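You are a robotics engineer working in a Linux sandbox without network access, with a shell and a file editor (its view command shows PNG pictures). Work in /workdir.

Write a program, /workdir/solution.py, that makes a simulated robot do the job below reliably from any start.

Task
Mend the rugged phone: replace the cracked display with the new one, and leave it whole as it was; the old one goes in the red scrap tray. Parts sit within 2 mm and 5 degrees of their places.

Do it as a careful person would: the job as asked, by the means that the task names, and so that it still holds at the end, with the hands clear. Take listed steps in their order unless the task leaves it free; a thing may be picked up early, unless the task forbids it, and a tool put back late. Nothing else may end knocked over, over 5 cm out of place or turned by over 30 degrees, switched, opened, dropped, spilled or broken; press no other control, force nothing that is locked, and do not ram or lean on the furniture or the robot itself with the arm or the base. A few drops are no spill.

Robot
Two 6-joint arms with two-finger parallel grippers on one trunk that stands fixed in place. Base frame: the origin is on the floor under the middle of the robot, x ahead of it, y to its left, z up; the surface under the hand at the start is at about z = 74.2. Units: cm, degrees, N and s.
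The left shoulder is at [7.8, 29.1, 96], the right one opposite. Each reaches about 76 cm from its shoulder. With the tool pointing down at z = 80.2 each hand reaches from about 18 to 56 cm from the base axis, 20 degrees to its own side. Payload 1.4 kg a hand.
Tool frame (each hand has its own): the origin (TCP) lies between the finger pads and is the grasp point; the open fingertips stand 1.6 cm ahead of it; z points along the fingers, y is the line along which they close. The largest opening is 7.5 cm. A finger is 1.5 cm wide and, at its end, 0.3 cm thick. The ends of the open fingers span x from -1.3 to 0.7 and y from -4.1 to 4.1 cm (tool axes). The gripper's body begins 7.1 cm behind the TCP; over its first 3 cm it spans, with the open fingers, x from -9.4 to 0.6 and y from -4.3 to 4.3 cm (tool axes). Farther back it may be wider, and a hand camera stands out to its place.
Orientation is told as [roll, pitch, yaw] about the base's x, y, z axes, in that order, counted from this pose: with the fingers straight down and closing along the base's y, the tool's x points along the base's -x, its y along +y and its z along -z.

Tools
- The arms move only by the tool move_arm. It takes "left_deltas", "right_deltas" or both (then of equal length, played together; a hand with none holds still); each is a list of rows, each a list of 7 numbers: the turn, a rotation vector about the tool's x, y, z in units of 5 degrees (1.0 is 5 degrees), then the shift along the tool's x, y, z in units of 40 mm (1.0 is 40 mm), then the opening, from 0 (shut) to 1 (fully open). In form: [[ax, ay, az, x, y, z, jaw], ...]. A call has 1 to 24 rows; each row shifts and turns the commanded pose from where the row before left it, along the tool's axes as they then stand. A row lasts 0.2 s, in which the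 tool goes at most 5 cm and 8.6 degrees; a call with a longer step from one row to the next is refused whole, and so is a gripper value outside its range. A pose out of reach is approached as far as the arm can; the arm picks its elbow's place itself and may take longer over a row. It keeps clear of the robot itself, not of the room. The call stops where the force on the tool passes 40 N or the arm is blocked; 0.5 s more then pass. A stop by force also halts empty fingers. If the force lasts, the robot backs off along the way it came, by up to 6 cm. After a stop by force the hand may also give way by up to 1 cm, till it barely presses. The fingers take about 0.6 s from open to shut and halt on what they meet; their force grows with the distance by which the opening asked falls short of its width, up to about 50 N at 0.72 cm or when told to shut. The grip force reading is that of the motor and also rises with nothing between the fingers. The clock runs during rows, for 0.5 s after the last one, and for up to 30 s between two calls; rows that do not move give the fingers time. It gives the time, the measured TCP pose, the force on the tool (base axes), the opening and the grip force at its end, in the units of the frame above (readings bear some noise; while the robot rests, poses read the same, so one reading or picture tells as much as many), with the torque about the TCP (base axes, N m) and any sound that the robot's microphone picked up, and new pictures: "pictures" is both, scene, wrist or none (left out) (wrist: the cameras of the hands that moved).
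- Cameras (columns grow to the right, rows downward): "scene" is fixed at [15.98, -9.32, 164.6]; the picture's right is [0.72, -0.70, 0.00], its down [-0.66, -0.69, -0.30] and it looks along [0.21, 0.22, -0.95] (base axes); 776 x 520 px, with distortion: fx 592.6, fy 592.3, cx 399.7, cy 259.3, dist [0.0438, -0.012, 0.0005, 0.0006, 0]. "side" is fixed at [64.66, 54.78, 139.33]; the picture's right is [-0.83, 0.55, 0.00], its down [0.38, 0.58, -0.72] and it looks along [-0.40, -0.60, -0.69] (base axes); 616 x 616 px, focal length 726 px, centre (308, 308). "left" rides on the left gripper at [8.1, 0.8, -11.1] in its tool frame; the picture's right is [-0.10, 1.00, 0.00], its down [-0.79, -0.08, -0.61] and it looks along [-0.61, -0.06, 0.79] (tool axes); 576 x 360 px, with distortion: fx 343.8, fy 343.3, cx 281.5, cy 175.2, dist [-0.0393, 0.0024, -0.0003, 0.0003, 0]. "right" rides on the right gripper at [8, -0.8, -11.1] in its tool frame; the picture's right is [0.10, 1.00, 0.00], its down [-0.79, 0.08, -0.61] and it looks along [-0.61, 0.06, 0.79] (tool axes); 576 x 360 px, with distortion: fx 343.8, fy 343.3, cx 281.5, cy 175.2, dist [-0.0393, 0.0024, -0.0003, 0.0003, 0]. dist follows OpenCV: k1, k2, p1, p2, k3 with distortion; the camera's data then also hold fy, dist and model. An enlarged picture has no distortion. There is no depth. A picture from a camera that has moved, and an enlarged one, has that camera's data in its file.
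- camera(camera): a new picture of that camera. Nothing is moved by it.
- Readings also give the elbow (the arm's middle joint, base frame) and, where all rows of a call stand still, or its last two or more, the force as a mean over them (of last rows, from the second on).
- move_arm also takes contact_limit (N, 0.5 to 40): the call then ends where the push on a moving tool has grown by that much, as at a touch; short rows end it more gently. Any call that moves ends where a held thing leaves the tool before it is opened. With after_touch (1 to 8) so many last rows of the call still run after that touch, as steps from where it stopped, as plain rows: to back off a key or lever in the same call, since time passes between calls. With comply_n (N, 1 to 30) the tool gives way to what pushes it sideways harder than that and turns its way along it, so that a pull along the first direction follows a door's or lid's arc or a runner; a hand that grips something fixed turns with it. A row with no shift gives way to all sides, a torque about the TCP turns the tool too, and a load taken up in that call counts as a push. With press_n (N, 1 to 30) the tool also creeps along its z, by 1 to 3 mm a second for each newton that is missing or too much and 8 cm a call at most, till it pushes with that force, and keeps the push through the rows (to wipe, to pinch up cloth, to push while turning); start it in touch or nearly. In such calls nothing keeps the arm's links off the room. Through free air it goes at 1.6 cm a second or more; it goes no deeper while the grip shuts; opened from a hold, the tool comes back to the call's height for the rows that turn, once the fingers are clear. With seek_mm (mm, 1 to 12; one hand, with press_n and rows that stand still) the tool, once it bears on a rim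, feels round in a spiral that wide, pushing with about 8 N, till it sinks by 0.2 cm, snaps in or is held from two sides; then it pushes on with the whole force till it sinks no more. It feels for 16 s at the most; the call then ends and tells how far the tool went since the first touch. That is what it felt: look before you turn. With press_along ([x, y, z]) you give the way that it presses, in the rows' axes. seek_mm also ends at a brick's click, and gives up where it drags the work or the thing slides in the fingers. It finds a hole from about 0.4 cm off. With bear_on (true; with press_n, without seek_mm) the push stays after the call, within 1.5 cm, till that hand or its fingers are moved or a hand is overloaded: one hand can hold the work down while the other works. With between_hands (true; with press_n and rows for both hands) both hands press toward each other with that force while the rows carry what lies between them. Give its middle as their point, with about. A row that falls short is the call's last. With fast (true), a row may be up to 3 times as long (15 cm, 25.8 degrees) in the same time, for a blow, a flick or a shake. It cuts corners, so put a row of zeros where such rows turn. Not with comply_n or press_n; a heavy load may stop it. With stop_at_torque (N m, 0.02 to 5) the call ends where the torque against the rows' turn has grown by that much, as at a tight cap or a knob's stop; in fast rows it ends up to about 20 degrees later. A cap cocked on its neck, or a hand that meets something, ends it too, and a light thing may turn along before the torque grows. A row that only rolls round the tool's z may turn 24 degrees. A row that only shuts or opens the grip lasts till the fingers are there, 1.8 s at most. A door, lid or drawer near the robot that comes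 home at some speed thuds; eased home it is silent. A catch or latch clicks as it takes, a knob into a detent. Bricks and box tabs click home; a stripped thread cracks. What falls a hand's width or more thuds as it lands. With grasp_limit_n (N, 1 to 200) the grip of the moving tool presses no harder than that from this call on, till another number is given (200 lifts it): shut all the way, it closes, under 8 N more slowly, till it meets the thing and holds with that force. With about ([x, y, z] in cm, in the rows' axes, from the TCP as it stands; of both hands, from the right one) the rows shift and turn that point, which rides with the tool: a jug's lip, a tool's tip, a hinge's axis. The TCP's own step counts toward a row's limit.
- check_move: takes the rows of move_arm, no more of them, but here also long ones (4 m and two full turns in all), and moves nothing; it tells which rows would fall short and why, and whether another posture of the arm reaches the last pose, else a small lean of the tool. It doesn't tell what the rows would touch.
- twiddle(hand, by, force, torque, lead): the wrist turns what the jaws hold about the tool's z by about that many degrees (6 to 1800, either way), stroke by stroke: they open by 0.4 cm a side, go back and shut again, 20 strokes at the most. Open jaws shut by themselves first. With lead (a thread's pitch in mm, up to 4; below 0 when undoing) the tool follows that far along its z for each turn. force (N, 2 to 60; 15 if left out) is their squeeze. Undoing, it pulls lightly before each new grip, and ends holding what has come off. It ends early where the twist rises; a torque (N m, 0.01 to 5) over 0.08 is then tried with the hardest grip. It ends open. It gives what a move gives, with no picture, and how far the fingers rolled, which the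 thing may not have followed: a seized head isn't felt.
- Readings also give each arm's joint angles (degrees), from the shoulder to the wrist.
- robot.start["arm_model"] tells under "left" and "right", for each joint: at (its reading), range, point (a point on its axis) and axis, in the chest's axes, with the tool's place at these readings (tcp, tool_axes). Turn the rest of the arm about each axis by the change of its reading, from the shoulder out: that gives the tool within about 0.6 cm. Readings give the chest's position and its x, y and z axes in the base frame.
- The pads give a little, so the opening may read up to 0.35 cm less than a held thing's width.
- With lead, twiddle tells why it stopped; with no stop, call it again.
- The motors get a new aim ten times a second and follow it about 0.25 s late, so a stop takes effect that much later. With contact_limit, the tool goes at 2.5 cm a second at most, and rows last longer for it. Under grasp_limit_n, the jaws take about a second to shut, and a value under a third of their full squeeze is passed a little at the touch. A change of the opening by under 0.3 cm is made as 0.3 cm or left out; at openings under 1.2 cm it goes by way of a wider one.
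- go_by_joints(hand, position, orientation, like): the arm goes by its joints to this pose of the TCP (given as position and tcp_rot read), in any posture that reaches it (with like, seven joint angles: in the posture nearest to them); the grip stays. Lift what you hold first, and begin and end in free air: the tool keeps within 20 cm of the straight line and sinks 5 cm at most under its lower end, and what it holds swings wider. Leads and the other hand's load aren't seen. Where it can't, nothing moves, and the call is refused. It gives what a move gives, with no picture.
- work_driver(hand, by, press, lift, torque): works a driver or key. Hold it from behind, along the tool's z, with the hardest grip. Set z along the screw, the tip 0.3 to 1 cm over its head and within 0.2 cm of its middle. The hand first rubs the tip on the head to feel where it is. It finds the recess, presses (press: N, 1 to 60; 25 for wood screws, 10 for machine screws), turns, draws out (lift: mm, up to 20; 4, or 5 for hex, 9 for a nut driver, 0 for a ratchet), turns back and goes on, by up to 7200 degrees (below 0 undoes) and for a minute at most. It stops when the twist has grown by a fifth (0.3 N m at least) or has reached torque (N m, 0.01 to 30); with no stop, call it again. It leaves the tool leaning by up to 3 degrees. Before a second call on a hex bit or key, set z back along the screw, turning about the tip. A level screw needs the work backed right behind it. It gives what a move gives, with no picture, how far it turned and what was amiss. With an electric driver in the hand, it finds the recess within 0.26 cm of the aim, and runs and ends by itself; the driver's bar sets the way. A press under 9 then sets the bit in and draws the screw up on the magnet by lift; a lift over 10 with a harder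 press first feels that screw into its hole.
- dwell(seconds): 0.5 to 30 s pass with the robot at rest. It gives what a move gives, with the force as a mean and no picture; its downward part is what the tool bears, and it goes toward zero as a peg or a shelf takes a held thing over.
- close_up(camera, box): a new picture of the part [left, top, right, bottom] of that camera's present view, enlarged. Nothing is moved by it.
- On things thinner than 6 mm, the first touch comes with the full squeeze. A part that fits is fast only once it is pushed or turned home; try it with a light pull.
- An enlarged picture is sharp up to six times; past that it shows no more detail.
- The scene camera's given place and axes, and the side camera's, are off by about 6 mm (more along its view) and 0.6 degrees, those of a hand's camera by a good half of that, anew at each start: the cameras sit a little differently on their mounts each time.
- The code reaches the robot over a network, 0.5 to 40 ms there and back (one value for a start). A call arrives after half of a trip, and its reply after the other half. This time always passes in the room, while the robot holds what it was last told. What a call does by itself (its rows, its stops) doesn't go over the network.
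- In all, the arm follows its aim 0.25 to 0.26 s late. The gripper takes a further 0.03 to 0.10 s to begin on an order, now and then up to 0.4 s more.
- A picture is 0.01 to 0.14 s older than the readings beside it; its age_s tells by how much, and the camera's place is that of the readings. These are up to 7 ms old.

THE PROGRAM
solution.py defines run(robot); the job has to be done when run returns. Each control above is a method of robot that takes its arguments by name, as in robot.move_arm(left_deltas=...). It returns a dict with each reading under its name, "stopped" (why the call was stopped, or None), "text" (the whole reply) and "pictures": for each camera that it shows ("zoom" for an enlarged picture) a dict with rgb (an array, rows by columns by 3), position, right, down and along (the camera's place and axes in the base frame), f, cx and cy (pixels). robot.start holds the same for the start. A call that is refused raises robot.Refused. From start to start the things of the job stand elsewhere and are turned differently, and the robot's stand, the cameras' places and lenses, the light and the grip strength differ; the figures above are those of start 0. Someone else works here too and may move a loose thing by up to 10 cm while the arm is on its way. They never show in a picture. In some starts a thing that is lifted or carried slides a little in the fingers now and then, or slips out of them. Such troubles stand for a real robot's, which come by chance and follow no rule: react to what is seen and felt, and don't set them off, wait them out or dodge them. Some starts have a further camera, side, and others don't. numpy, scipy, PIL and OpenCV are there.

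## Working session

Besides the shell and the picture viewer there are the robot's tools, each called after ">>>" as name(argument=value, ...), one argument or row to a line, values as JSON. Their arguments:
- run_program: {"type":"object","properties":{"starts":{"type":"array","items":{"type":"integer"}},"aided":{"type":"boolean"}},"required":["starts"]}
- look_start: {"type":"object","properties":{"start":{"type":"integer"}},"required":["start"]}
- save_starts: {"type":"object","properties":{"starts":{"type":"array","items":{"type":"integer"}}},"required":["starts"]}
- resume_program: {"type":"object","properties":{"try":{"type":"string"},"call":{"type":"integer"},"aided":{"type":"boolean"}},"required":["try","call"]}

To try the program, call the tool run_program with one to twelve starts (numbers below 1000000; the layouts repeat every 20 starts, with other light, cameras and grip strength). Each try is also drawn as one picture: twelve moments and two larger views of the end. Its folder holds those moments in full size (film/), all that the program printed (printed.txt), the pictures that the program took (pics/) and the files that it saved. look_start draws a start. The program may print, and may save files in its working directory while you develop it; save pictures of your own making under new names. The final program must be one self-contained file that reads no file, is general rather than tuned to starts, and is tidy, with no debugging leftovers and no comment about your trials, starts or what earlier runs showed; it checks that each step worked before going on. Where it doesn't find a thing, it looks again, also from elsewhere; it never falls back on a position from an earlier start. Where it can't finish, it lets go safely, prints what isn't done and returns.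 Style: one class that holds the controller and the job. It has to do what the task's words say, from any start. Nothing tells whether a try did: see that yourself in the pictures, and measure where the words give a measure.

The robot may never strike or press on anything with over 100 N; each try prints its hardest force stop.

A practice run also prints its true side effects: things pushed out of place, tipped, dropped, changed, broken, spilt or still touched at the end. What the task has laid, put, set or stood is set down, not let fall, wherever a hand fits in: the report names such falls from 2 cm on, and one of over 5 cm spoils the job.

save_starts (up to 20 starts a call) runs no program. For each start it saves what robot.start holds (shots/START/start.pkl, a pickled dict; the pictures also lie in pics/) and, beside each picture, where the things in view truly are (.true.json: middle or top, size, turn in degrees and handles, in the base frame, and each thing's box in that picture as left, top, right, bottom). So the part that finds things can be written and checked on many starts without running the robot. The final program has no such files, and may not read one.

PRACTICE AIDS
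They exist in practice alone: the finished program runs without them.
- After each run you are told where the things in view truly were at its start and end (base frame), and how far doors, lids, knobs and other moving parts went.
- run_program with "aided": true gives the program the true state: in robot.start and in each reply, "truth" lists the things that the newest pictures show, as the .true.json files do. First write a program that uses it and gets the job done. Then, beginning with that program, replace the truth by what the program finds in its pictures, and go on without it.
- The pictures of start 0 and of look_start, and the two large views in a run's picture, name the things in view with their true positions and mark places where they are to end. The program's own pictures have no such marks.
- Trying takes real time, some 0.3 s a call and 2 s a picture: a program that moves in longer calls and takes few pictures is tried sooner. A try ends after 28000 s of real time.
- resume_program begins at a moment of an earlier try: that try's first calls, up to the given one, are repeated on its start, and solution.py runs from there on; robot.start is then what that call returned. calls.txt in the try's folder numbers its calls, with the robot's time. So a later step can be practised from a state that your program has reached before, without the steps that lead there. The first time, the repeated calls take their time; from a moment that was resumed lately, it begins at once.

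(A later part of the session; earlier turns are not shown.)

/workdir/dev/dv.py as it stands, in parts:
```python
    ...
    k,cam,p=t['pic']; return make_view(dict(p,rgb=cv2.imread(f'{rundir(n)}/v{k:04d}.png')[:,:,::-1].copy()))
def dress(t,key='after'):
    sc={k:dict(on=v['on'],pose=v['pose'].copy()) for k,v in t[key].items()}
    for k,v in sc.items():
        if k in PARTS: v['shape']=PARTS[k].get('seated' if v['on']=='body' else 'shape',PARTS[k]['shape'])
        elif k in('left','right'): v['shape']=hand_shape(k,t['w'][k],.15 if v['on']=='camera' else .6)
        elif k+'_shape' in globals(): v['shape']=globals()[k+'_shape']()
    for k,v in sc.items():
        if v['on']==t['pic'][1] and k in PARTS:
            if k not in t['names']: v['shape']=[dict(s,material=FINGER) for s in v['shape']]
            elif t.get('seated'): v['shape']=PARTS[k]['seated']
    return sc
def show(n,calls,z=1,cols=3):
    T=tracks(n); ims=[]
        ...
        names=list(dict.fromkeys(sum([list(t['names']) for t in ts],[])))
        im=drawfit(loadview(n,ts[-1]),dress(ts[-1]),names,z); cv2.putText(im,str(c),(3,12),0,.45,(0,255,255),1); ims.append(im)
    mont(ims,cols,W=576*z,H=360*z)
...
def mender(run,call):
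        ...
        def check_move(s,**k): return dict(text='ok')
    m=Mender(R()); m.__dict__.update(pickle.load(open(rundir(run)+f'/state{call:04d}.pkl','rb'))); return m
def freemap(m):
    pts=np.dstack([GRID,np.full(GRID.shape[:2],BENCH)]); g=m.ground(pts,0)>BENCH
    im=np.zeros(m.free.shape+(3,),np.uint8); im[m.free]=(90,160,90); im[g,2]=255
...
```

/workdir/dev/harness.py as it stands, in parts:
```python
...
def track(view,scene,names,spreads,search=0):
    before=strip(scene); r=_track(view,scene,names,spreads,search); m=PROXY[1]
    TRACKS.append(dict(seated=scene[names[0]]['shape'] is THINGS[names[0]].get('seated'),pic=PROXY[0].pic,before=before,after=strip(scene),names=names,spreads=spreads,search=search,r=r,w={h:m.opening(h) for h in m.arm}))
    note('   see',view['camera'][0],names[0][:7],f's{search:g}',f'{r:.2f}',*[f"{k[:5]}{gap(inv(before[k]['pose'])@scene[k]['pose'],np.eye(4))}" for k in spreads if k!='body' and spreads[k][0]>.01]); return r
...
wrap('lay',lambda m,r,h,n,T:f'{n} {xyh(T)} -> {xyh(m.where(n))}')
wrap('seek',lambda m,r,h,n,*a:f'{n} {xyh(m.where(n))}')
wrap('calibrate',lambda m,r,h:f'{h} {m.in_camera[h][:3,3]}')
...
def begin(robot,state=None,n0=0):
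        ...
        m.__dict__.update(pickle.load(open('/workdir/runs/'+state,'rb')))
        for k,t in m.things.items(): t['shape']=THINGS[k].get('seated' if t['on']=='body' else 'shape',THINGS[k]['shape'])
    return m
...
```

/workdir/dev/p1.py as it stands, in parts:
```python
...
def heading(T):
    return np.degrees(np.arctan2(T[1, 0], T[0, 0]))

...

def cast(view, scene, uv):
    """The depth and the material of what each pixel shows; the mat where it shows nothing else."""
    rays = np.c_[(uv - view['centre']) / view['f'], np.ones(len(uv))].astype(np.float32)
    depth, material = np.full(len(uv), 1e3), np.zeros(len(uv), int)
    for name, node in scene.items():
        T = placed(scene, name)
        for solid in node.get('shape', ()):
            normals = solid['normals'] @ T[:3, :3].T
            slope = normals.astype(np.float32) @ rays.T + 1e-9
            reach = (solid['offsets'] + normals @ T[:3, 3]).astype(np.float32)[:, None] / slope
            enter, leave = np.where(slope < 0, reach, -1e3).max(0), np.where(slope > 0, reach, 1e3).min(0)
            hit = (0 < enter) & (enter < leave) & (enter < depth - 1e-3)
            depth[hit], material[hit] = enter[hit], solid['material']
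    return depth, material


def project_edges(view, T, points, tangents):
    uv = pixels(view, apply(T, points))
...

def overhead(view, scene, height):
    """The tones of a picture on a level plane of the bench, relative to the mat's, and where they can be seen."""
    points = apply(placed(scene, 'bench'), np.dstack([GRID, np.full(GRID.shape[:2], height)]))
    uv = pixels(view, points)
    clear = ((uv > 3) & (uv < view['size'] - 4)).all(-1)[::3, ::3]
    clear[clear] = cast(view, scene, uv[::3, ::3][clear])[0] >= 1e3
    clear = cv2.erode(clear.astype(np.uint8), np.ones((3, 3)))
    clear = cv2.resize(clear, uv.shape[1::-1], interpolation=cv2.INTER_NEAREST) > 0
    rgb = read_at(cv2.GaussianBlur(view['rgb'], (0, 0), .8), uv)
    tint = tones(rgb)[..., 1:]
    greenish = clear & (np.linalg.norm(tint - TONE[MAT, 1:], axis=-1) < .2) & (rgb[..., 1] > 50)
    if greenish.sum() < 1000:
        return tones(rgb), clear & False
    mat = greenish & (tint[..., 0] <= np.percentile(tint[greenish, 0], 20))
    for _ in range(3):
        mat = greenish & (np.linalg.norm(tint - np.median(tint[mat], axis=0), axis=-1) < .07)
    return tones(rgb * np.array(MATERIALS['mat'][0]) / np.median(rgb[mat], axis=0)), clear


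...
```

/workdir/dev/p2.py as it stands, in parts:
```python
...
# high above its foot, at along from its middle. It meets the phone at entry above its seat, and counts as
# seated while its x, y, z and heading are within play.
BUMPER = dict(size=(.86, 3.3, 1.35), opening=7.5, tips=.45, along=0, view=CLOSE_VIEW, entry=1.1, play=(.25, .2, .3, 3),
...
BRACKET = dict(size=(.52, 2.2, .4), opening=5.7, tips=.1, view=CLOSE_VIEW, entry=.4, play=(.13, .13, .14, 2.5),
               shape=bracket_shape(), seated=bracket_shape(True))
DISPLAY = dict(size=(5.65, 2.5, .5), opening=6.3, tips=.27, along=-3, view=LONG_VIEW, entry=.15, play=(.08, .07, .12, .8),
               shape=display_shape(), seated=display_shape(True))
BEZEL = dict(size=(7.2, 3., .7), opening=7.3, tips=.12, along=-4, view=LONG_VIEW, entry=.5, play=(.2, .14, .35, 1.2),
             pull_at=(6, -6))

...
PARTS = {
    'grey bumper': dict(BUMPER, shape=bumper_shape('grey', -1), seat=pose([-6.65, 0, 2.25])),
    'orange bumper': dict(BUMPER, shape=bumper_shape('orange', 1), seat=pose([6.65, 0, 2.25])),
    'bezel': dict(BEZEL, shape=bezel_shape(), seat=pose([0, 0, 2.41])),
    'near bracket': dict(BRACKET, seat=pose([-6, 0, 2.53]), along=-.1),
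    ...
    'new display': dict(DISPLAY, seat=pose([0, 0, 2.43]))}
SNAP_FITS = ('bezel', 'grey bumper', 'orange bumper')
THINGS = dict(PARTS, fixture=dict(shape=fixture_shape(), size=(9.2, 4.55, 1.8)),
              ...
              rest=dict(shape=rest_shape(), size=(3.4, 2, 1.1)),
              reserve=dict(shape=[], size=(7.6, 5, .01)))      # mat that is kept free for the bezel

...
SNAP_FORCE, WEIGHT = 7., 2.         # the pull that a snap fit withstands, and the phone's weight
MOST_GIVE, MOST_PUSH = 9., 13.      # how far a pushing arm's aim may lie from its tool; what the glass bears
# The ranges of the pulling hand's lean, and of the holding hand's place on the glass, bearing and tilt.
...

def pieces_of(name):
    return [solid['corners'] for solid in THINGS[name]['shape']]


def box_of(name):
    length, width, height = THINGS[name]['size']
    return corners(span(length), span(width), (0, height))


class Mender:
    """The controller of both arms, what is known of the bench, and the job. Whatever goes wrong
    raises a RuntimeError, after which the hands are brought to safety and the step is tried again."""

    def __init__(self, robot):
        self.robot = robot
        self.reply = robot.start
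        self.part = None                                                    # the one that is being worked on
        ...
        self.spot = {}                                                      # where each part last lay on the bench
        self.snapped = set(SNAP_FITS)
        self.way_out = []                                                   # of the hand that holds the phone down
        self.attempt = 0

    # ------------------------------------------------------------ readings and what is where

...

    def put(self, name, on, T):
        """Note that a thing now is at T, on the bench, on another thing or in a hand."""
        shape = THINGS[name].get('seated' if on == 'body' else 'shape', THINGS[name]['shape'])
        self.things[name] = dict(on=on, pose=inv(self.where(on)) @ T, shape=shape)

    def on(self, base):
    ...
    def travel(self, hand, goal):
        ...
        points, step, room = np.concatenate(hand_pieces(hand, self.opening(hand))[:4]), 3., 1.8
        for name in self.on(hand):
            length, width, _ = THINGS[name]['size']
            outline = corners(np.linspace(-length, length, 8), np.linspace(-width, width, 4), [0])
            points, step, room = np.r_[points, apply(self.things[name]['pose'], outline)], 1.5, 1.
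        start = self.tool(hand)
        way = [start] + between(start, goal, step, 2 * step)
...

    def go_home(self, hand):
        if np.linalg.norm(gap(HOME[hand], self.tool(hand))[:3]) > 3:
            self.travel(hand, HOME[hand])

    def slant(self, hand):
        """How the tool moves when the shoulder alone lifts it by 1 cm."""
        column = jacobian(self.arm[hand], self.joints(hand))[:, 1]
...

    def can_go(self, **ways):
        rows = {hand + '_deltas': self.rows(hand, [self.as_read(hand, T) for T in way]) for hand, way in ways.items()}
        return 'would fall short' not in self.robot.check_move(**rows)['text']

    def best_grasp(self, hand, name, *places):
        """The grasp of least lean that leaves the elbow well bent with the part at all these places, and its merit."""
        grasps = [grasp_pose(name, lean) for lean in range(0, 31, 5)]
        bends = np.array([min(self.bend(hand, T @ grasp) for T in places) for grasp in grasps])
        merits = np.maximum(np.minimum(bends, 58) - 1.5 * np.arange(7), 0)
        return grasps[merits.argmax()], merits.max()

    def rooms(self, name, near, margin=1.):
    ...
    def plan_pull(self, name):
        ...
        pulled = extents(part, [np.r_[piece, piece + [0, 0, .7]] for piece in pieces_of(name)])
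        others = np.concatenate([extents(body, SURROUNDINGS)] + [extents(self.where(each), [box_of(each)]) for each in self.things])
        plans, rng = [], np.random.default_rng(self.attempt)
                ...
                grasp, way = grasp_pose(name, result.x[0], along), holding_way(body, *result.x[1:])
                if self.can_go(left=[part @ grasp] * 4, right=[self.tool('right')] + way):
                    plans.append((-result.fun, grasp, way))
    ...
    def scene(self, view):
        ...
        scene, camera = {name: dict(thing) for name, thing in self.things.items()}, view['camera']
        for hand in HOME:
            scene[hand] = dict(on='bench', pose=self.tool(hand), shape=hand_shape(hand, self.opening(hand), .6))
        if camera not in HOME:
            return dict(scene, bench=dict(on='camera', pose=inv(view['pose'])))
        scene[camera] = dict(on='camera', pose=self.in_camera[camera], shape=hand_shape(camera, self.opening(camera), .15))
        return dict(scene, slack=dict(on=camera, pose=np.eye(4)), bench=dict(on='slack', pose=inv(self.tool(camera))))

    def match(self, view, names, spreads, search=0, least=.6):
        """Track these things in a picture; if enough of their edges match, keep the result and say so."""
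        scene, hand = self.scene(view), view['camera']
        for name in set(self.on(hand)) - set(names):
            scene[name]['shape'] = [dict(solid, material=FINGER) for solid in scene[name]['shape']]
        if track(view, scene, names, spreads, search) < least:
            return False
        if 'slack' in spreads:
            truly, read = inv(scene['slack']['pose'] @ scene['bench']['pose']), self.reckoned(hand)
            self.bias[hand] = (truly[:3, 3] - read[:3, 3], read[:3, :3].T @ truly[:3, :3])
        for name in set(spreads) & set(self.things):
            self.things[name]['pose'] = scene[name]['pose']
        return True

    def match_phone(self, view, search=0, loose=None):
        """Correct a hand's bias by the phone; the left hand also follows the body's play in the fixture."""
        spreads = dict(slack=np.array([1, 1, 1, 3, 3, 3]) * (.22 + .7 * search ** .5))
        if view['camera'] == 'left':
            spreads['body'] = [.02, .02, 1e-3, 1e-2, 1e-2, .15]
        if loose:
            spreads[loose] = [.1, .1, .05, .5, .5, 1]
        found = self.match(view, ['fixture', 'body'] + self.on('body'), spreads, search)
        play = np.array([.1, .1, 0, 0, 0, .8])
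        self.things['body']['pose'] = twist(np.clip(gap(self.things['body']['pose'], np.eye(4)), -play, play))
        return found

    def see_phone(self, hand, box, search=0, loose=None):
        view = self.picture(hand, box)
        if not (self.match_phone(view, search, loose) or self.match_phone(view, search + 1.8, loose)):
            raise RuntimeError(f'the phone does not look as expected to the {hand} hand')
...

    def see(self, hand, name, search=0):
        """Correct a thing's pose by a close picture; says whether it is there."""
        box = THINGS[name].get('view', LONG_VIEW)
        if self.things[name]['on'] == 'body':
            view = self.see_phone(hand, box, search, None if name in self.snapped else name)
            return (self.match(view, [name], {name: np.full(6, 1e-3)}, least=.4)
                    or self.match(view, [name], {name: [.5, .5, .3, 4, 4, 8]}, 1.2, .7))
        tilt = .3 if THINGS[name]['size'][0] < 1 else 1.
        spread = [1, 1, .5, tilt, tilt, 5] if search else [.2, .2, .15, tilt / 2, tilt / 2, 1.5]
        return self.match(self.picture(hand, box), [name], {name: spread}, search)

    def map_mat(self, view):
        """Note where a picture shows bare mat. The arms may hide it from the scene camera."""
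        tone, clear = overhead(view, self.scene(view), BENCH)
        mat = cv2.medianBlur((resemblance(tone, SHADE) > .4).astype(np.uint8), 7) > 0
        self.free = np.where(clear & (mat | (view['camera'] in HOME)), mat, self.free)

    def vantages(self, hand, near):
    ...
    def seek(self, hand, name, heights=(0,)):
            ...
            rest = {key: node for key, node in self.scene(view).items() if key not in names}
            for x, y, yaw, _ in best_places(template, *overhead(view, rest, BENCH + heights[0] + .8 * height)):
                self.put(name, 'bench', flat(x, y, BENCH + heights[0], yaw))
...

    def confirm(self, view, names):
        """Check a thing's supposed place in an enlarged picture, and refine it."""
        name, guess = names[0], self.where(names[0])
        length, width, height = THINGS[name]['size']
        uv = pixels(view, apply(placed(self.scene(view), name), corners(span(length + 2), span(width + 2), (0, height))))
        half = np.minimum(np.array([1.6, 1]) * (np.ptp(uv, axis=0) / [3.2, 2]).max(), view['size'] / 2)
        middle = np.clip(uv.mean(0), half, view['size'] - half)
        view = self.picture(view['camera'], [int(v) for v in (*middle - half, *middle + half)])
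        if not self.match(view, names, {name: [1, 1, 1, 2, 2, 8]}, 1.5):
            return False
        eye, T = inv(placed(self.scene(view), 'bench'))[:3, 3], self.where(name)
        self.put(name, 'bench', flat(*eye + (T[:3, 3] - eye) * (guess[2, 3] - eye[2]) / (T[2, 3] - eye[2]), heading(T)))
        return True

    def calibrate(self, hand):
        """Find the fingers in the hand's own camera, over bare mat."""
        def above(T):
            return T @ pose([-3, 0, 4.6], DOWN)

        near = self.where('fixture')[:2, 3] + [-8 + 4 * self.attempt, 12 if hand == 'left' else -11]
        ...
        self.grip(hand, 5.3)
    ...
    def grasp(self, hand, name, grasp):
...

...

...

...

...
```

View /tmp/a.png

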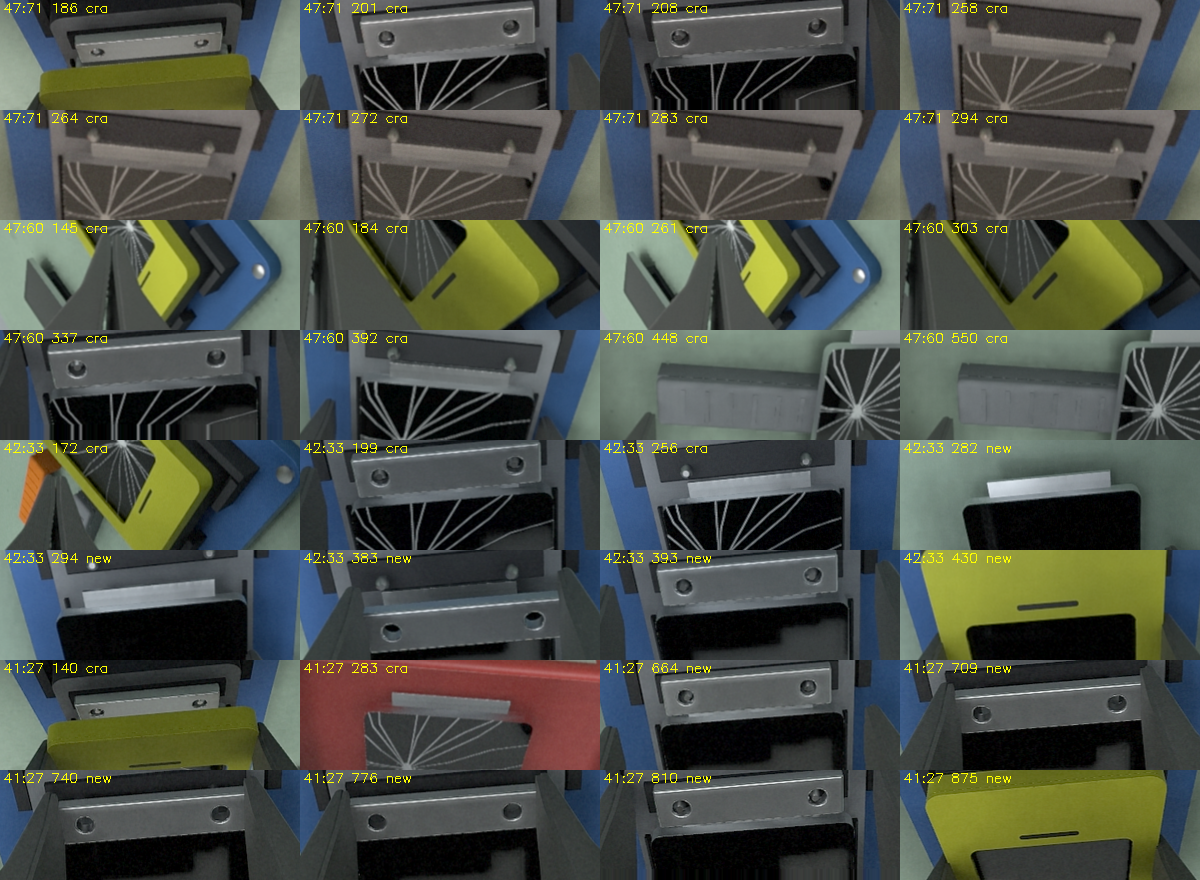

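```bash
cd /workdir/dev && cp p1.py p1_047.py && cp p2.py p2_047.py && cat ed.py && PYTHONPATH=. python3 - <<'E'
from ed import Ed
e=Ed('p1.py')
e("    return np.degrees(np.arctan2(T[1, 0], T[0, 0]))","    return np.degrees(np.arctan2(-T[0, 1], T[1, 1]))")
e.fn('display_shape','''def display_shape(dark=0):
    """Its polished sides may mirror something dark, up to so far from its middle."""
    shape = [block('metal', span(5.19), span(2.5), (0, .45), .3, edges=False),
             block('glass', span(5.19), span(2.505), (.45, .47), .3),
             block('orange', (5, 5.65), span(1.72), (0, .08)),
             block('metal', (-5.65, -5), span(1.72), (0, .08))]
    return shape + [block('glass', span(dark), span(2.505), (0, .45), .1, edges=dark > 5)] * bool(dark)
''',indent='')
e.fn('cast','''def cast(view, scene, uv):
    """The depth and the material of what each pixel shows; the mat where it shows nothing else."""
    depth, material = np.full(len(uv), 1e3), np.zeros(len(uv), int)
    for name in [name for name, node in scene.items() if node.get('shape')]:
        T = placed(scene, name)
        outline = pixels(view, apply(T, np.concatenate([solid['corners'] for solid in scene[name]['shape']])))
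        near = np.flatnonzero(((uv > outline.min(0)) & (uv < outline.max(0))).all(1))
        rays = np.c_[(uv[near] - view['centre']) / view['f'], np.ones(len(near))].astype(np.float32)
        for solid in scene[name]['shape'] if len(near) else ():
            normals = solid['normals'] @ T[:3, :3].T
            slope = normals.astype(np.float32) @ rays.T + 1e-9
            reach = (solid['offsets'] + normals @ T[:3, 3]).astype(np.float32)[:, None] / slope
            enter, leave = np.where(slope < 0, reach, -1e3).max(0), np.where(slope > 0, reach, 1e3).min(0)
            hit = (0 < enter) & (enter < leave) & (enter < depth[near] - 1e-3)
            depth[near[hit]], material[near[hit]] = enter[hit], solid['material']
    return depth, material
''',indent='')
e.fn('overhead','''def overhead(view, scene, height):
    """The tones of a picture on a level plane of the bench, relative to the mat's, and the materials
    that the scene would show there. What is out of the picture counts as hidden by a finger."""
    uv = pixels(view, apply(placed(scene, 'bench'), np.dstack([GRID, np.full(GRID.shape[:2], height)])))
    inside = ((uv > 3) & (uv < view['size'] - 4)).all(-1)
    known = np.full(inside.shape, FINGER)
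    known[inside] = cast(view, scene, uv[inside])[1]
    known[grown(known == FINGER, .6)] = FINGER
    rgb = read_at(cv2.GaussianBlur(view['rgb'], (0, 0), .8), uv)
    tint = tones(rgb)[..., 1:]
    greenish = (known == MAT) & (np.linalg.norm(tint - TONE[MAT, 1:], axis=-1) < .2) & (rgb[..., 1] > 50)
    if greenish.sum() < 1000:
        return tones(rgb), np.full(inside.shape, FINGER)
    mat = greenish & (tint[..., 0] <= np.percentile(tint[greenish, 0], 20))
    for _ in range(3):
        mat = greenish & (np.linalg.norm(tint - np.median(tint[mat], axis=0), axis=-1) < .07)
    return tones(rgb * np.array(MATERIALS['mat'][0]) / np.median(rgb[mat], axis=0)), known
''',indent='')
e('''def overhead(view''','''def grown(mask, by):
    return cv2.dilate(mask.astype(np.uint8), np.ones((2 * round(by / CELL) + 1,) * 2)) > 0


def overhead(view''')
e.fn('best_places','''def best_places(template, tone, known):
    """The few places and headings, best first, at which the bench looks like the template
    rather than like what is known to be there, and like what is known all around."""
    expected = np.max([grown(known == m, .2) * resemblance(tone, {MAT: SHADE, GLASS: BLACK}.get(m, m))
                       for m in np.unique(known)], axis=0)
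    materials = [m for m in np.unique(template).astype(int) if m >= 0 and (template == m).sum() > 20]
    looks = {m: expected if m == MAT else resemblance(tone, m) * (1 - .8 * expected) for m in materials}
    looks = {m: np.where(known == FINGER, .3, look).astype(np.float32) for m, look in looks.items()}
    weight = {m: np.sqrt((template == m).sum()) for m in materials if m != MAT}
    middle, yaws, scores = (len(template) - 1) / 2, np.arange(-90, 90, 7.5), []
    for yaw in yaws:
        turned = cv2.warpAffine(template, cv2.getRotationMatrix2D((middle, middle), yaw, 1), template.shape,
                                flags=cv2.INTER_NEAREST, borderValue=-1)
        mean = {m: cv2.filter2D(looks[m], -1, (turned == m) / np.float32((turned == m).sum()),
                                borderType=cv2.BORDER_CONSTANT) for m in materials}
        scores.append(mean[MAT] ** 2 * sum(mean[m] * weight[m] for m in weight) / sum(weight.values()))
    best, score = np.argmax(scores, 0), np.max(scores, 0)
    found = []
    while score.max() > .12 and len(found) < 4:
        cell = np.unravel_index(score.argmax(), score.shape)
        found.append((*GRID[cell], yaws[best[cell]]))
        score[np.linalg.norm(GRID - GRID[cell], axis=-1) < 1 + middle * CELL / 4] = 0
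    return found
''',indent='')

e=Ed('p2.py')
e("""               shape=bracket_shape(), seated=bracket_shape(True))""","""               looks=[bracket_shape(), bracket_shape(True)])""")
e("""               shape=display_shape(), seated=display_shape(True))""","""               looks=[display_shape(), display_shape(4.95), display_shape(5.195)])""")
e("""# seated while its x, y, z and heading are within play.""","""# seated while its x, y, z and heading are within play. Its first look is the usual one off the phone, its second on it.""")
e("shape=bumper_shape('grey', -1)","looks=[bumper_shape('grey', -1)]")
e("shape=bumper_shape('orange', 1)","looks=[bumper_shape('orange', 1)]")
e("shape=bezel_shape()","looks=[bezel_shape()]")
for k in ('fixture','body','tray','rest'): e(f"shape={k}_shape()",f"looks=[{k}_shape()]")
e("reserve=dict(shape=[],","reserve=dict(looks=[[]],")
e("MOST_GIVE, MOST_PUSH = 9., 13. ","MOST_GIVE, MOST_PUSH = 7.8, 13.")
e.fn('pieces_of','''def pieces_of(name):
    return [solid['corners'] for solid in THINGS[name]['looks'][0]]
''',indent='')
e.fn('box_of','''def box_of(name):
    length, width, height = THINGS[name]['size']
    return [corners(span(length), span(width), (0, height))]


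def underside(pieces):
    """Points all over the lower faces of these upright pieces."""
    def spaced(values):
        return np.linspace(values.min(), values.max(), int(np.ptp(values) / .6) + 2)

    return np.concatenate([corners(spaced(piece[:, 0]), spaced(piece[:, 1]), [piece[:, 2].min()]) for piece in pieces])
''',indent='')
e("""        self.snapped = set(SNAP_FITS)
""","""        self.snapped = set(SNAP_FITS)
        self.astray = set()                                                 # parts that fell or were moved
""")
e("""        self.attempt = 0
""","""        self.attempt = 0
        self.misfits = 0                                                    # times that this part did not sit
""")
e.fn('put','''    def put(self, name, on, T):
        """Note that a thing now is at T, on the bench, on another thing or in a hand."""
        shape = THINGS[name]['looks'][:2][-1 if on == 'body' else 0]
        self.things[name] = dict(on=on, pose=inv(self.where(on)) @ T, shape=shape)
''')
e.fn('ground','''    def ground(self, points, margin, pieces=box_of, but=None):
        """The height of whatever lies under each point, or within the margin of it."""
        top = np.full(points.shape[:-1], BENCH)
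        for name in set(self.things) - {but, *self.on('left'), *self.on('right')}:
            T = self.where(name)
            level = inv(flat(*T[:2, 3], 0, heading(T)))
            plan = apply(level, points)[..., :2]
            for piece in pieces(name):
                piece = apply(level @ T, piece)
                inside = ((plan > piece[:, :2].min(0) - margin) & (plan < piece[:, :2].max(0) + margin)).all(-1)
                top[inside] = np.maximum(top[inside], piece[:, 2].max())
        return top

    def lowered(self, name, T):
        """The pose T, raised or lowered until the part just touches what lies under it."""
        points = apply(T, underside(pieces_of(name)))
        return rise((self.ground(points, -.1, pieces_of, name) - points[:, 2]).max()) @ T

    def resting(self, name):
        """The ways in which a stray part might lie where it is: as low as it can, level, or leaning to a side."""
        def tilted(roll, pitch):
            return self.lowered(name, flat(*T[:3, 3], heading(T)) @ pose(axes=turn(roll, pitch)))

        T = self.where(name)
        poses = [tilted(roll, pitch) for roll in range(-30, 31, 6) for pitch in range(-18, 19, 6)]
        return [min(poses, key=lambda T: T[2, 3])] + [tilted(roll, 0) for roll in (0, -20, 20)]
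''')
e("""        for name in self.on(hand):
            length, width, _ = THINGS[name]['size']
            outline = corners(np.linspace(-length, length, 8), np.linspace(-width, width, 4), [0])
            points, step, room = np.r_[points, apply(self.things[name]['pose'], outline)], 1.5, 1.
""","""        for name in self.on(hand):
            points, step, room = np.r_[points, apply(self.things[name]['pose'], underside(box_of(name)))], 1.5, 1.
""")
e.fn('go_home','''    def go_home(self, hand):
        if hand == 'right':
            self.bias[hand] = NO_BIAS
        if np.linalg.norm(gap(HOME[hand], self.tool(hand))[:3]) > 5:
            self.travel(hand, HOME[hand])
''')
e.fn('can_go','''    def can_go(self, **ways):
        """Whether the arms can follow these aims."""
        rows = {hand + '_deltas': self.rows(hand, way) for hand, way in ways.items()}
        return 'would fall short' not in self.robot.check_move(**rows)['text']

    def finger_room(self, name, grasp):
        """How far the ends of the fingers stay above whatever lies beside a part."""
        ends = [hand_pieces('left', opening)[:2] for opening in (PARTS[name]['opening'], 2 * PARTS[name]['size'][1])]
        points = apply(self.where(name) @ grasp, np.reshape(ends, (-1, 3)))
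        return (points[:, 2] - self.ground(points, 0, pieces_of, name)).min()
''')
e.fn('best_grasp','''    def best_grasp(self, hand, name, *places, along=None):
        """The grasp of least lean that leaves the elbow well bent with the part at all these places, and its merit."""
        grasps = [grasp_pose(name, lean, along) for lean in range(0, 31, 5)]
        bends = np.array([min(self.bend(hand, T @ grasp) for T in places) for grasp in grasps])
        merits = np.maximum(np.minimum(bends, 58) - 1.5 * np.arange(7), 0)
        return grasps[merits.argmax()], merits.max()
''')
e("[extents(self.where(each), [box_of(each)]) for each in self.things])","[extents(self.where(each), box_of(each)) for each in self.things])")
e("if self.can_go(left=[part @ grasp] * 4, right=[self.tool('right')] + way):","if self.can_go(left=[self.as_read('left', part @ grasp)] * 4, right=[self.aim['right']] + way):")
e.fn('match','''    def match(self, view, names, spreads, search=0, least=.6):
        """Track these things in a picture; if enough of their edges match, keep the result and give their share."""
        scene, hand = self.scene(view), view['camera']
        for name in {*self.on(hand), *self.astray} - set(names):
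            scene[name]['shape'] = [dict(solid, material=FINGER) for solid in scene[name]['shape']]
        share = track(view, scene, names, spreads, search)
        if share < least:
            return 0
        if 'slack' in spreads:
            truly, read = inv(scene['slack']['pose'] @ scene['bench']['pose']), self.reckoned(hand)
            self.bias[hand] = (truly[:3, 3] - read[:3, 3], read[:3, :3].T @ truly[:3, :3])
        for name in set(spreads) & set(self.things):
            self.things[name]['pose'] = scene[name]['pose']
        return share

    def locate(self, view, names, spread, search=0, least=.6):
        """Match a thing, with what it carries, in any of its looks; a stray part also in any way that it may lie."""
        name = names[0]
        thing, results = self.things[name], []
        looks = sorted(THINGS[name]['looks'], key=lambda shape: shape is not thing['shape'])
        starts = [thing['pose']] + (self.resting(name) if search and name in self.astray else [])
        for start, shape in itertools.product(starts, looks):
            self.things[name] = dict(thing, pose=start, shape=shape)
            results.append((self.match(view, names, {name: spread}, search, least), self.things[name]))
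            if results[-1][0] > (.85 if name in self.astray else 0):
                break
        share, self.things[name] = max(results, key=lambda result: result[0])
        return share
''')
e.fn('see','''    def see(self, hand, name, search=0):
        """Correct a thing's pose by a close picture; says whether it is there."""
        box = THINGS[name].get('view', LONG_VIEW)
        if self.things[name]['on'] == 'body':
            view = self.see_phone(hand, box, search, None if name in self.snapped else name)
            return (self.locate(view, [name], np.full(6, 1e-3), least=.4)
                    or self.locate(view, [name], [.5, .5, .3, 4, 4, 8], 1.2, .7))
        view, tilt = self.picture(hand, box), .3 if THINGS[name]['size'][0] < 1 else 1.
        if name in self.astray:
            tilt = 10 if search else 4
            self.match_phone(view, search)
        spread = [1, 1, .5, tilt, tilt, 5] if search else [.2, .2, .15, tilt / 2, tilt / 2, 1.5]
        return self.locate(view, [name], spread, search)
''')
e.fn('map_mat','''    def map_mat(self, view):
        """Note where a picture shows bare mat. The arms may hide it from the scene camera."""
        tone, known = overhead(view, self.scene(view), BENCH)
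        mat = cv2.medianBlur((resemblance(tone, SHADE) > .4).astype(np.uint8), 7) > 0
        self.free = np.where(~grown(known != MAT, .6) & (mat | (view['camera'] in HOME)), mat, self.free)
''')
e.fn('seek','''    def seek(self, hand, name, foot=0):
        """Search the bench for a thing whose foot is about so high, with what it carries."""
        last = self.where(name)
        names = [name] + self.on(name) + [part for base in self.on(name) for part in self.on(base)]
        length, width, height = THINGS[name]['size']
        twins = [each for each in self.things if each != name and THINGS[each]['looks'] is THINGS[name]['looks']]
        self.put(name, 'bench', np.eye(4))
        template = from_above({each: self.things[each] for each in names}, np.hypot(length, width) + 1.5)
        self.put(name, 'bench', last)
        for view in self.vantages(hand, last[:2, 3]):
            others = {key: node for key, node in self.scene(view).items() if key not in names}
            places = best_places(template, *overhead(view, others, BENCH + foot + .8 * height))
            for x, y, yaw in places + [(*last[:2, 3], heading(last))] * (name in self.astray):
                self.put(name, 'bench', flat(x, y, BENCH + foot, yaw))
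                if self.confirm(view, names) and all(
                        np.linalg.norm(gap(self.where(name), self.where(twin))[:2]) > 1.5 for twin in twins):
                    return
            self.put(name, 'bench', last)
        raise RuntimeError(f'the {name} is nowhere to be seen')
''')
e.fn('confirm','''    def confirm(self, view, names):
        """Check a thing's supposed place in an enlarged picture, and refine it."""
        def along_sight(T, height):
            return pose(eye + (T[:3, 3] - eye) * (height - eye[2]) / (T[2, 3] - eye[2]), T[:3, :3])

        name, guess = names[0], self.where(names[0])
        length, width, height = THINGS[name]['size']
        uv = pixels(view, apply(placed(self.scene(view), name), corners(span(length + 2), span(width + 2), (0, height))))
        half = np.minimum(np.array([1.6, 1]) * (np.ptp(uv, axis=0) / [3.2, 2]).max(), view['size'] / 2)
        middle = np.clip(uv.mean(0), half, view['size'] - half)
        view = self.picture(view['camera'], [int(v) for v in (*middle - half, *middle + half)])
        eye, tilt = inv(placed(self.scene(view), 'bench'))[:3, 3], 2
        if name in self.astray:
            tilt = 6
            self.put(name, 'bench', along_sight(guess, self.resting(name)[0][2, 3]))
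            self.put(name, 'bench', self.resting(name)[0])
        if not self.locate(view, names, [1, 1, 1, tilt, tilt, 8], 1.5):
            return False
        T = self.where(name)
        if name in self.astray:
            self.things[name]['pose'] = along_sight(T, self.lowered(name, along_sight(T, guess[2, 3]))[2, 3])
        else:
            self.put(name, 'bench', along_sight(flat(*T[:3, 3], heading(T)), guess[2, 3]))
        return True
''')
e("""            return rise(height) @ self.where(name) @ grasp

        part = PARTS[name]
""","""            return self.where(name) @ rise(height) @ grasp

        part = PARTS[name]
""")
e("""        self.expect(hand, name, .6)
""","""        self.expect(hand, name, .6)
        if name in self.astray and self.finger_room(name, grasp) < -.25:
            self.drag(hand, name)
            raise RuntimeError(f'the fingers had no room beside the {name}')
""")
e("""                if self.things[name]['on'] == 'bench':
                    self.spot[name]""","""                if self.things[name]['on'] == 'bench' and name not in self.astray:
                    self.spot[name]""")
e("""            self.grip(hand, part['opening'])
        raise RuntimeError(f'the fingers did not get hold of the {name}')
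""","""            self.grip(hand, part['opening'])
        if name in self.astray:
            self.drag(hand, name)
        raise RuntimeError(f'the fingers did not get hold of the {name}')

    def drag(self, hand, name):
        \"\"\"Draw a stray part toward lower ground, under the shut fingertips.\"\"\"
        T, (length, width, height) = self.where(name), PARTS[name]['size']
        around = apply(T, underside([corners(span(length), span(width + 1.5), [0])]))
        shifts = [turn(z=bearing)[:, 0] * 3 for bearing in range(0, 360, 15)]
        shift = min(shifts, key=lambda shift: (self.ground(around + shift, 0, but=name) ** 2).sum())
        top = apply(T, [PARTS[name].get('drag_at', 0), 0, height])
        touch = max((pose(top, turn(y=-lean) @ DOWN) @ rise(-1.6) for lean in (0, 15, 30)),
                    key=lambda T: min(self.bend(hand, T), 50))
        self.lift(hand, 3)
        self.grip(hand, 0)
        self.travel(hand, rise(1.5) @ touch)
        self.glide(hand, rise(-2.5) @ touch, pose(shift) @ rise(-3) @ touch, step=.4)
        self.relax(hand)
        self.lift(hand, 4)
""")
e("pull_at=(6, -6))","pull_at=(6, -6), drag_at=-6)")
e.fn('expect','''    def expect(self, hand, name, search=0):
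        """Make sure that a thing is about where it was; if not, have the step begin anew."""
        if self.see(hand, name, search):
            return
        if name == 'tray':
            self.seek(hand, name)
        elif name not in self.snapped:
            self.lose(name)
        raise RuntimeError(f'the {name} was not where it had been')

    def lose(self, name):
        T = self.where(name)
        self.put(name, 'bench', self.lowered(name, flat(*T[:3, 3], heading(T))))
        self.astray.add(name)
''')
e.fn('take','''    def take(self, hand, name, destination):
        """Pick up a loose part with a grasp that also suits its destination; a stray one where there is room."""
        if self.things[name]['on'] == hand:
            return
        alongs = [PARTS[name]['along']] + [0, -2, 2, -4, 4] * (name in self.astray and PARTS[name]['size'][0] > 4)
        options = [self.best_grasp(hand, name, self.where(name), destination, along=along) for along in alongs]
        grasp, merit = max(options, key=lambda option: (option[1] > 0, min(self.finger_room(name, option[0]), 0)))
        if not merit:
            raise RuntimeError(f'the {name} is out of reach')
        self.grasp(hand, name, grasp)
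        self.lift(hand, 1.3, .4)
''')
e("""        self.grip(hand, PARTS[name]['opening'])
        self.lift(hand, PARTS[name]['size'][2] + 2)
""","""        self.astray.discard(name)
        self.grip(hand, PARTS[name]['opening'])
        self.lift(hand, PARTS[name]['size'][2] + 2)
""")
e("""            return suits(T) and self.bend(hand, T @ held) > 42 and self.can_go(**{hand: [rise(5) @ T @ held, T @ held]})
""","""            way = [self.as_read(hand, rise(height) @ T @ held) for height in (5, 0)]
            return suits(T) and self.bend(hand, T @ held) > 42 and self.can_go(**{hand: way})
""")
e.fn('hold_down','''    def rehearse(self, way):
        """Learn the right hand's bias on its way in, before the left hand hides the phone from it."""
        self.grip('right', 0)
        self.way_out = way[:1]
        for T, step, search in zip(way, (3, 1.5), (6, 1.2)):
            self.glide('right', T, step=step)
            self.see_phone('right', LONG_VIEW, search)
        self.stop_holding()

    def hold_down(self, way):
        """Press the phone into its fixture with the tips of the shut right hand."""
        back, over, touch = way
        self.way_out = [back]
        self.glide('right', back, step=3)
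        self.set_aim('right', self.aim['right'])
        self.glide('right', over, step=1.5)
        self.settle('right', over, [.25, .25, .4, 2, 2, 2], 4)
        self.way_out = [self.tool('right'), back]
        self.glide('right', rise(-1.) @ touch, step=.5)
        q = self.joints('right')
        aims = [pushing(self.arm['right'], q, force * downward(touch)) for force in np.linspace(2, self.strength(q), 8)]
        while aims and not self.can_go(right=aims):
            aims.pop()
        if self.part in self.snapped:
            self.command('right', aims)
''')
e("""            self.bias['right'] = NO_BIAS

    def pull_off""","""            self.set_aim('right', self.aim['right'])

    def pull_off""")
e("""        self.go_home('right')
        grasp, way = self.plan_pull(name)
""","""        for hand in HOME:
            self.go_home(hand)
        grasp, way = self.plan_pull(name)
        self.rehearse(way)
""")
e("""        self.stop_holding()
        self.lift('left', 1.5, .4)
        self.see_phone('left', LONG_VIEW, 1)
""","""        if name == 'bezel':     # it springs up and pivots in the fingers; the phone levels it again
            self.glide('left', rise(.4) @ start, step=.3)
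        self.stop_holding()
        self.glide('left', rise(2) @ start, step=.4)
        self.see_fit(name, 1)
""")
e("held['shape'], before = PARTS[name].get('seated', held['shape']), held['pose']","held['shape'], before = PARTS[name]['looks'][:2][-1], held['pose']")
e("""        raise RuntimeError(f'the {name} does not go into its seat')
""","""        self.misfits += 1
        raise RuntimeError(f'the {name} does not go into its seat')
""")
e("* (1 + self.attempt / 5)).all()","* (1 + self.misfits / 5)).all()")
e.fn('check_seat','''    def check_seat(self, name):
        self.expect('left', name, .8)
        if not self.sits(name):
            self.misfits += 1
            raise RuntimeError(f'the {name} does not sit in its seat')
''')
e("self.seek('left', 'new display', (1.1,))","self.seek('left', 'new display', 1.1)")
e.fn('get_ready','''    def get_bearings(self, hand):
        self.travel(hand, self.where('body') @ pose([-3, 0, 10], DOWN))
        self.see_phone(hand, LONG_VIEW, 5)

    def get_ready(self, hand):
        self.calibrate(hand)
        if hand == 'left':
            self.get_bearings(hand)
        else:
            self.go_home(hand)

    def turn_to(self, name):
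        """Begin work on a part; if it has strayed, find it."""
        self.part = name
        if name in self.astray and self.things[name]['on'] == 'bench':
            self.seek('left' if self.where(name)[1, 3] > 0 else 'right', name, 1)
''')
e.fn('remove','''    def remove(self, name):
        """Take a part off the phone, or from wherever it has strayed, and lay it on the mat."""
        self.turn_to(name)
        if name in self.snapped:
            self.pull_off(name)
        elif self.things[name]['on'] == 'bench' and name not in self.astray:
            return
        self.take('left', name, self.where(name))
        if name == 'bezel':
            self.things.pop('reserve', None)
        self.park('left', name, *self.parking(name))
''')
e.fn('check_lies','')
e.fn('scrap','''    def scrap(self, name):
        """Lay the old display in the tray; if no hand reaches both, pass it on by way of the mat."""
        def in_tray():
            return self.where('tray') @ rise(.4)

        def merit(hand, *places):
            return self.best_grasp(hand, name, *places)[1]

        self.turn_to(name)
        for _ in range(3):
            outline = np.abs(apply(inv(in_tray()) @ self.where(name), box_of(name)[0]))
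            if self.things[name]['on'] == 'bench' and (outline < [7.9, 5.4, 1.2]).all():
                return self.go_home('right')
            hand, other = sorted(HOME, reverse=True, key=lambda hand: (
                name in self.on(hand), merit(hand, self.where(name), in_tray()), merit(hand, self.where(name))))
            self.go_home(other)
            if hand == 'right' and self.bias[hand] is NO_BIAS and self.things[name]['on'] == 'body':
                self.get_bearings(hand)
            self.take(hand, name, in_tray() if merit(hand, self.where(name), in_tray()) else self.where(name))
            held = inv(self.things[name]['pose'])
            if self.bend(hand, rise(4) @ in_tray() @ held):
                self.travel(hand, rise(3.2) @ in_tray() @ held)
                self.expect(hand, 'tray', 2.5)
                self.lay(hand, name, in_tray())
            else:
                self.park(hand, name, (32, 0), lambda T: merit(other, T, in_tray()))
        raise RuntimeError('the tray is out of reach')
''')
e.fn('mount','''    def mount(self, name):
        """Put a part on the phone. After a trouble with the bezel, see to the brackets under it first."""
        self.part = name
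        recheck = name == 'bezel' and self.attempt and name not in self.snapped
        if recheck or name in self.astray:
            self.remove(name)
        for bracket in BRACKETS if recheck else ():
            if not self.still_sits(bracket):
                self.mount(bracket)
                self.part = name
        if name not in self.snapped:
            self.take('left', name, self.seat(name))
            self.measure_hold(name)
            self.fit(name)
            self.relax('left')
            self.put(name, 'body', self.seat(name))
            self.grip('left', PARTS[name]['opening'])
            self.lift('left', 2)
        if name in SNAP_FITS and name not in self.snapped:
            self.check_seat(name)
            self.press_home(name)
        if name in self.snapped:
            self.put(name, 'body', self.seat(name))
        elif name in SNAP_FITS:
            raise RuntimeError(f'the {name} did not snap in')
        self.check_seat(name)

    def still_sits(self, name):
        if self.things[name]['on'] != 'body':
            return False
        self.travel('left', rise(2.2) @ self.seat(name) @ self.best_grasp('left', name, self.seat(name))[0])
        self.expect('left', name, 1.5)
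        return self.sits(name)
''')
e("""SNAP_FITS = (""","""BRACKETS = ('far bracket', 'near bracket')
SNAP_FITS = (""")
e("""for other in self.on('body') if name == 'bezel' and 'bracket' in other]""","""for other in BRACKETS if name == 'bezel']""")
e("""                    T = self.where(name)
                    self.put(name, 'bench', flat(*T[:2, 3], self.ground(T[None, :3, 3], 0)[0], heading(T)))
            if self.tool(hand)[2, 3] < BENCH + 7:
                self.lift(hand, 2)
""","""                    self.lose(name)
            low = BENCH + 9 - self.tool(hand)[2, 3]
            if low > 0 and not self.on(hand):
                self.lift(hand, low)
""")
e("""        for self.attempt in range(6):""","""        self.misfits = 0
        for self.attempt in range(9):""")
E
python3 - <<'E'
import re
s=open('/workdir/dev/harness.py').read()
s=s.replace("seated=scene[names[0]]['shape'] is THINGS[names[0]].get('seated'),","looks={k:[i for i,l in enumerate(THINGS[k]['looks']) if l is t['shape']] for k,t in m.things.items()},astray=set(m.astray),")
s=s.replace("for k,t in m.things.items(): t['shape']=THINGS[k].get('seated' if t['on']=='body' else 'shape',THINGS[k]['shape'])","for k,t in m.things.items(): t['shape']=THINGS[k]['looks'][:2][-1 if t['on']=='body' else 0]")
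s=s.replace("wrap('seek',lambda m,r,h,n,*a:f'{n} {xyh(m.where(n))}')","wrap('seek',lambda m,r,h,n,*a:f'{n} {xyh(m.where(n))} tilt {Rotation.from_matrix(m.where(n)[:3,:3]).as_euler(\"xyz\",degrees=True)[:2]}')\nwrap('drag',lambda m,r,h,n:n)\nwrap('lose',lambda m,r,n:f'{n} {xyh(m.where(n))}')")
open('/workdir/dev/harness.py','w').write(s)
s=open('/workdir/dev/dv.py').read()
a=s.index("def dress"); b=s.index("def show")
s=s[:a]+'''def dress(t,key='after'):
    sc={k:dict(on=v['on'],pose=v['pose'].copy()) for k,v in t[key].items()}
    for k,v in sc.items():
        if k in THINGS: v['shape']=THINGS[k]['looks'][t['looks'][k][0]] if t.get('looks',{}).get(k) else THINGS[k]['looks'][:2][-1 if v['on']=='body' else 0]
        elif k in('left','right'): v['shape']=hand_shape(k,t['w'][k],.15 if v['on']=='camera' else .6)
    for k,v in sc.items():
        if k in PARTS and (v['on']==t['pic'][1] or k in t.get('astray',())) and k not in t['names']: v['shape']=[dict(s,material=FINGER) for s in v['shape']]
    return sc
'''+s[b:]
s=s.replace("""        im=drawfit(loadview(n,ts[-1]),dress(ts[-1]),names,z)""","""        last=ts[-1] if not ts[-1].get('astray') else max([t for t in ts if t['names']==ts[-1]['names']],key=lambda t:t['r'])
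        im=drawfit(loadview(n,last),dress(last),names,z)""")
s=s.replace("""m.__dict__.update(pickle.load(open(rundir(run)+f'/state{call:04d}.pkl','rb'))); return m""","""m.__dict__.update(pickle.load(open(rundir(run)+f'/state{call:04d}.pkl','rb')))
    for k,t in m.things.items(): t['shape']=THINGS[k]['looks'][:2][-1 if t['on']=='body' else 0]
    return m""")
open('/workdir/dev/dv.py','w').write(s)
E
cd /workdir && dev/mk.sh; grep -n "'shape'\]" dev/p2.py
```

```text
class Ed:
    def __init__(s,p): s.p='/workdir/dev/'+p; s.s=open(s.p).read()
    def __call__(s,a,b):
        assert s.s.count(a)==1,(a,s.s.count(a)); s.s=s.s.replace(a,b); open(s.p,'w').write(s.s)
    def fn(s,name,new,indent='    '):
        import re
        m=re.search(rf'^{indent}def {name}\(.*?(?=^{indent}def |^{indent}# ---|^def |^# ---|^class |^[A-Z]|\Z)',s.s,re.S|re.M); assert m,name
        tail=m.group(0)[len(m.group(0).rstrip('\n')):]
        s.s=s.s[:m.start()]+(new.strip('\n')+tail if new else '')+s.s[m.end():]; open(s.p,'w').write(s.s)
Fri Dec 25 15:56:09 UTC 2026
444:            scene[name]['shape'] = [dict(solid, material=FINGER) for solid in scene[name]['shape']]
459:        looks = sorted(THINGS[name]['looks'], key=lambda shape: shape is not thing['shape'])
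798:        held['shape'], before = PARTS[name]['looks'][:2][-1], held['pose']
```

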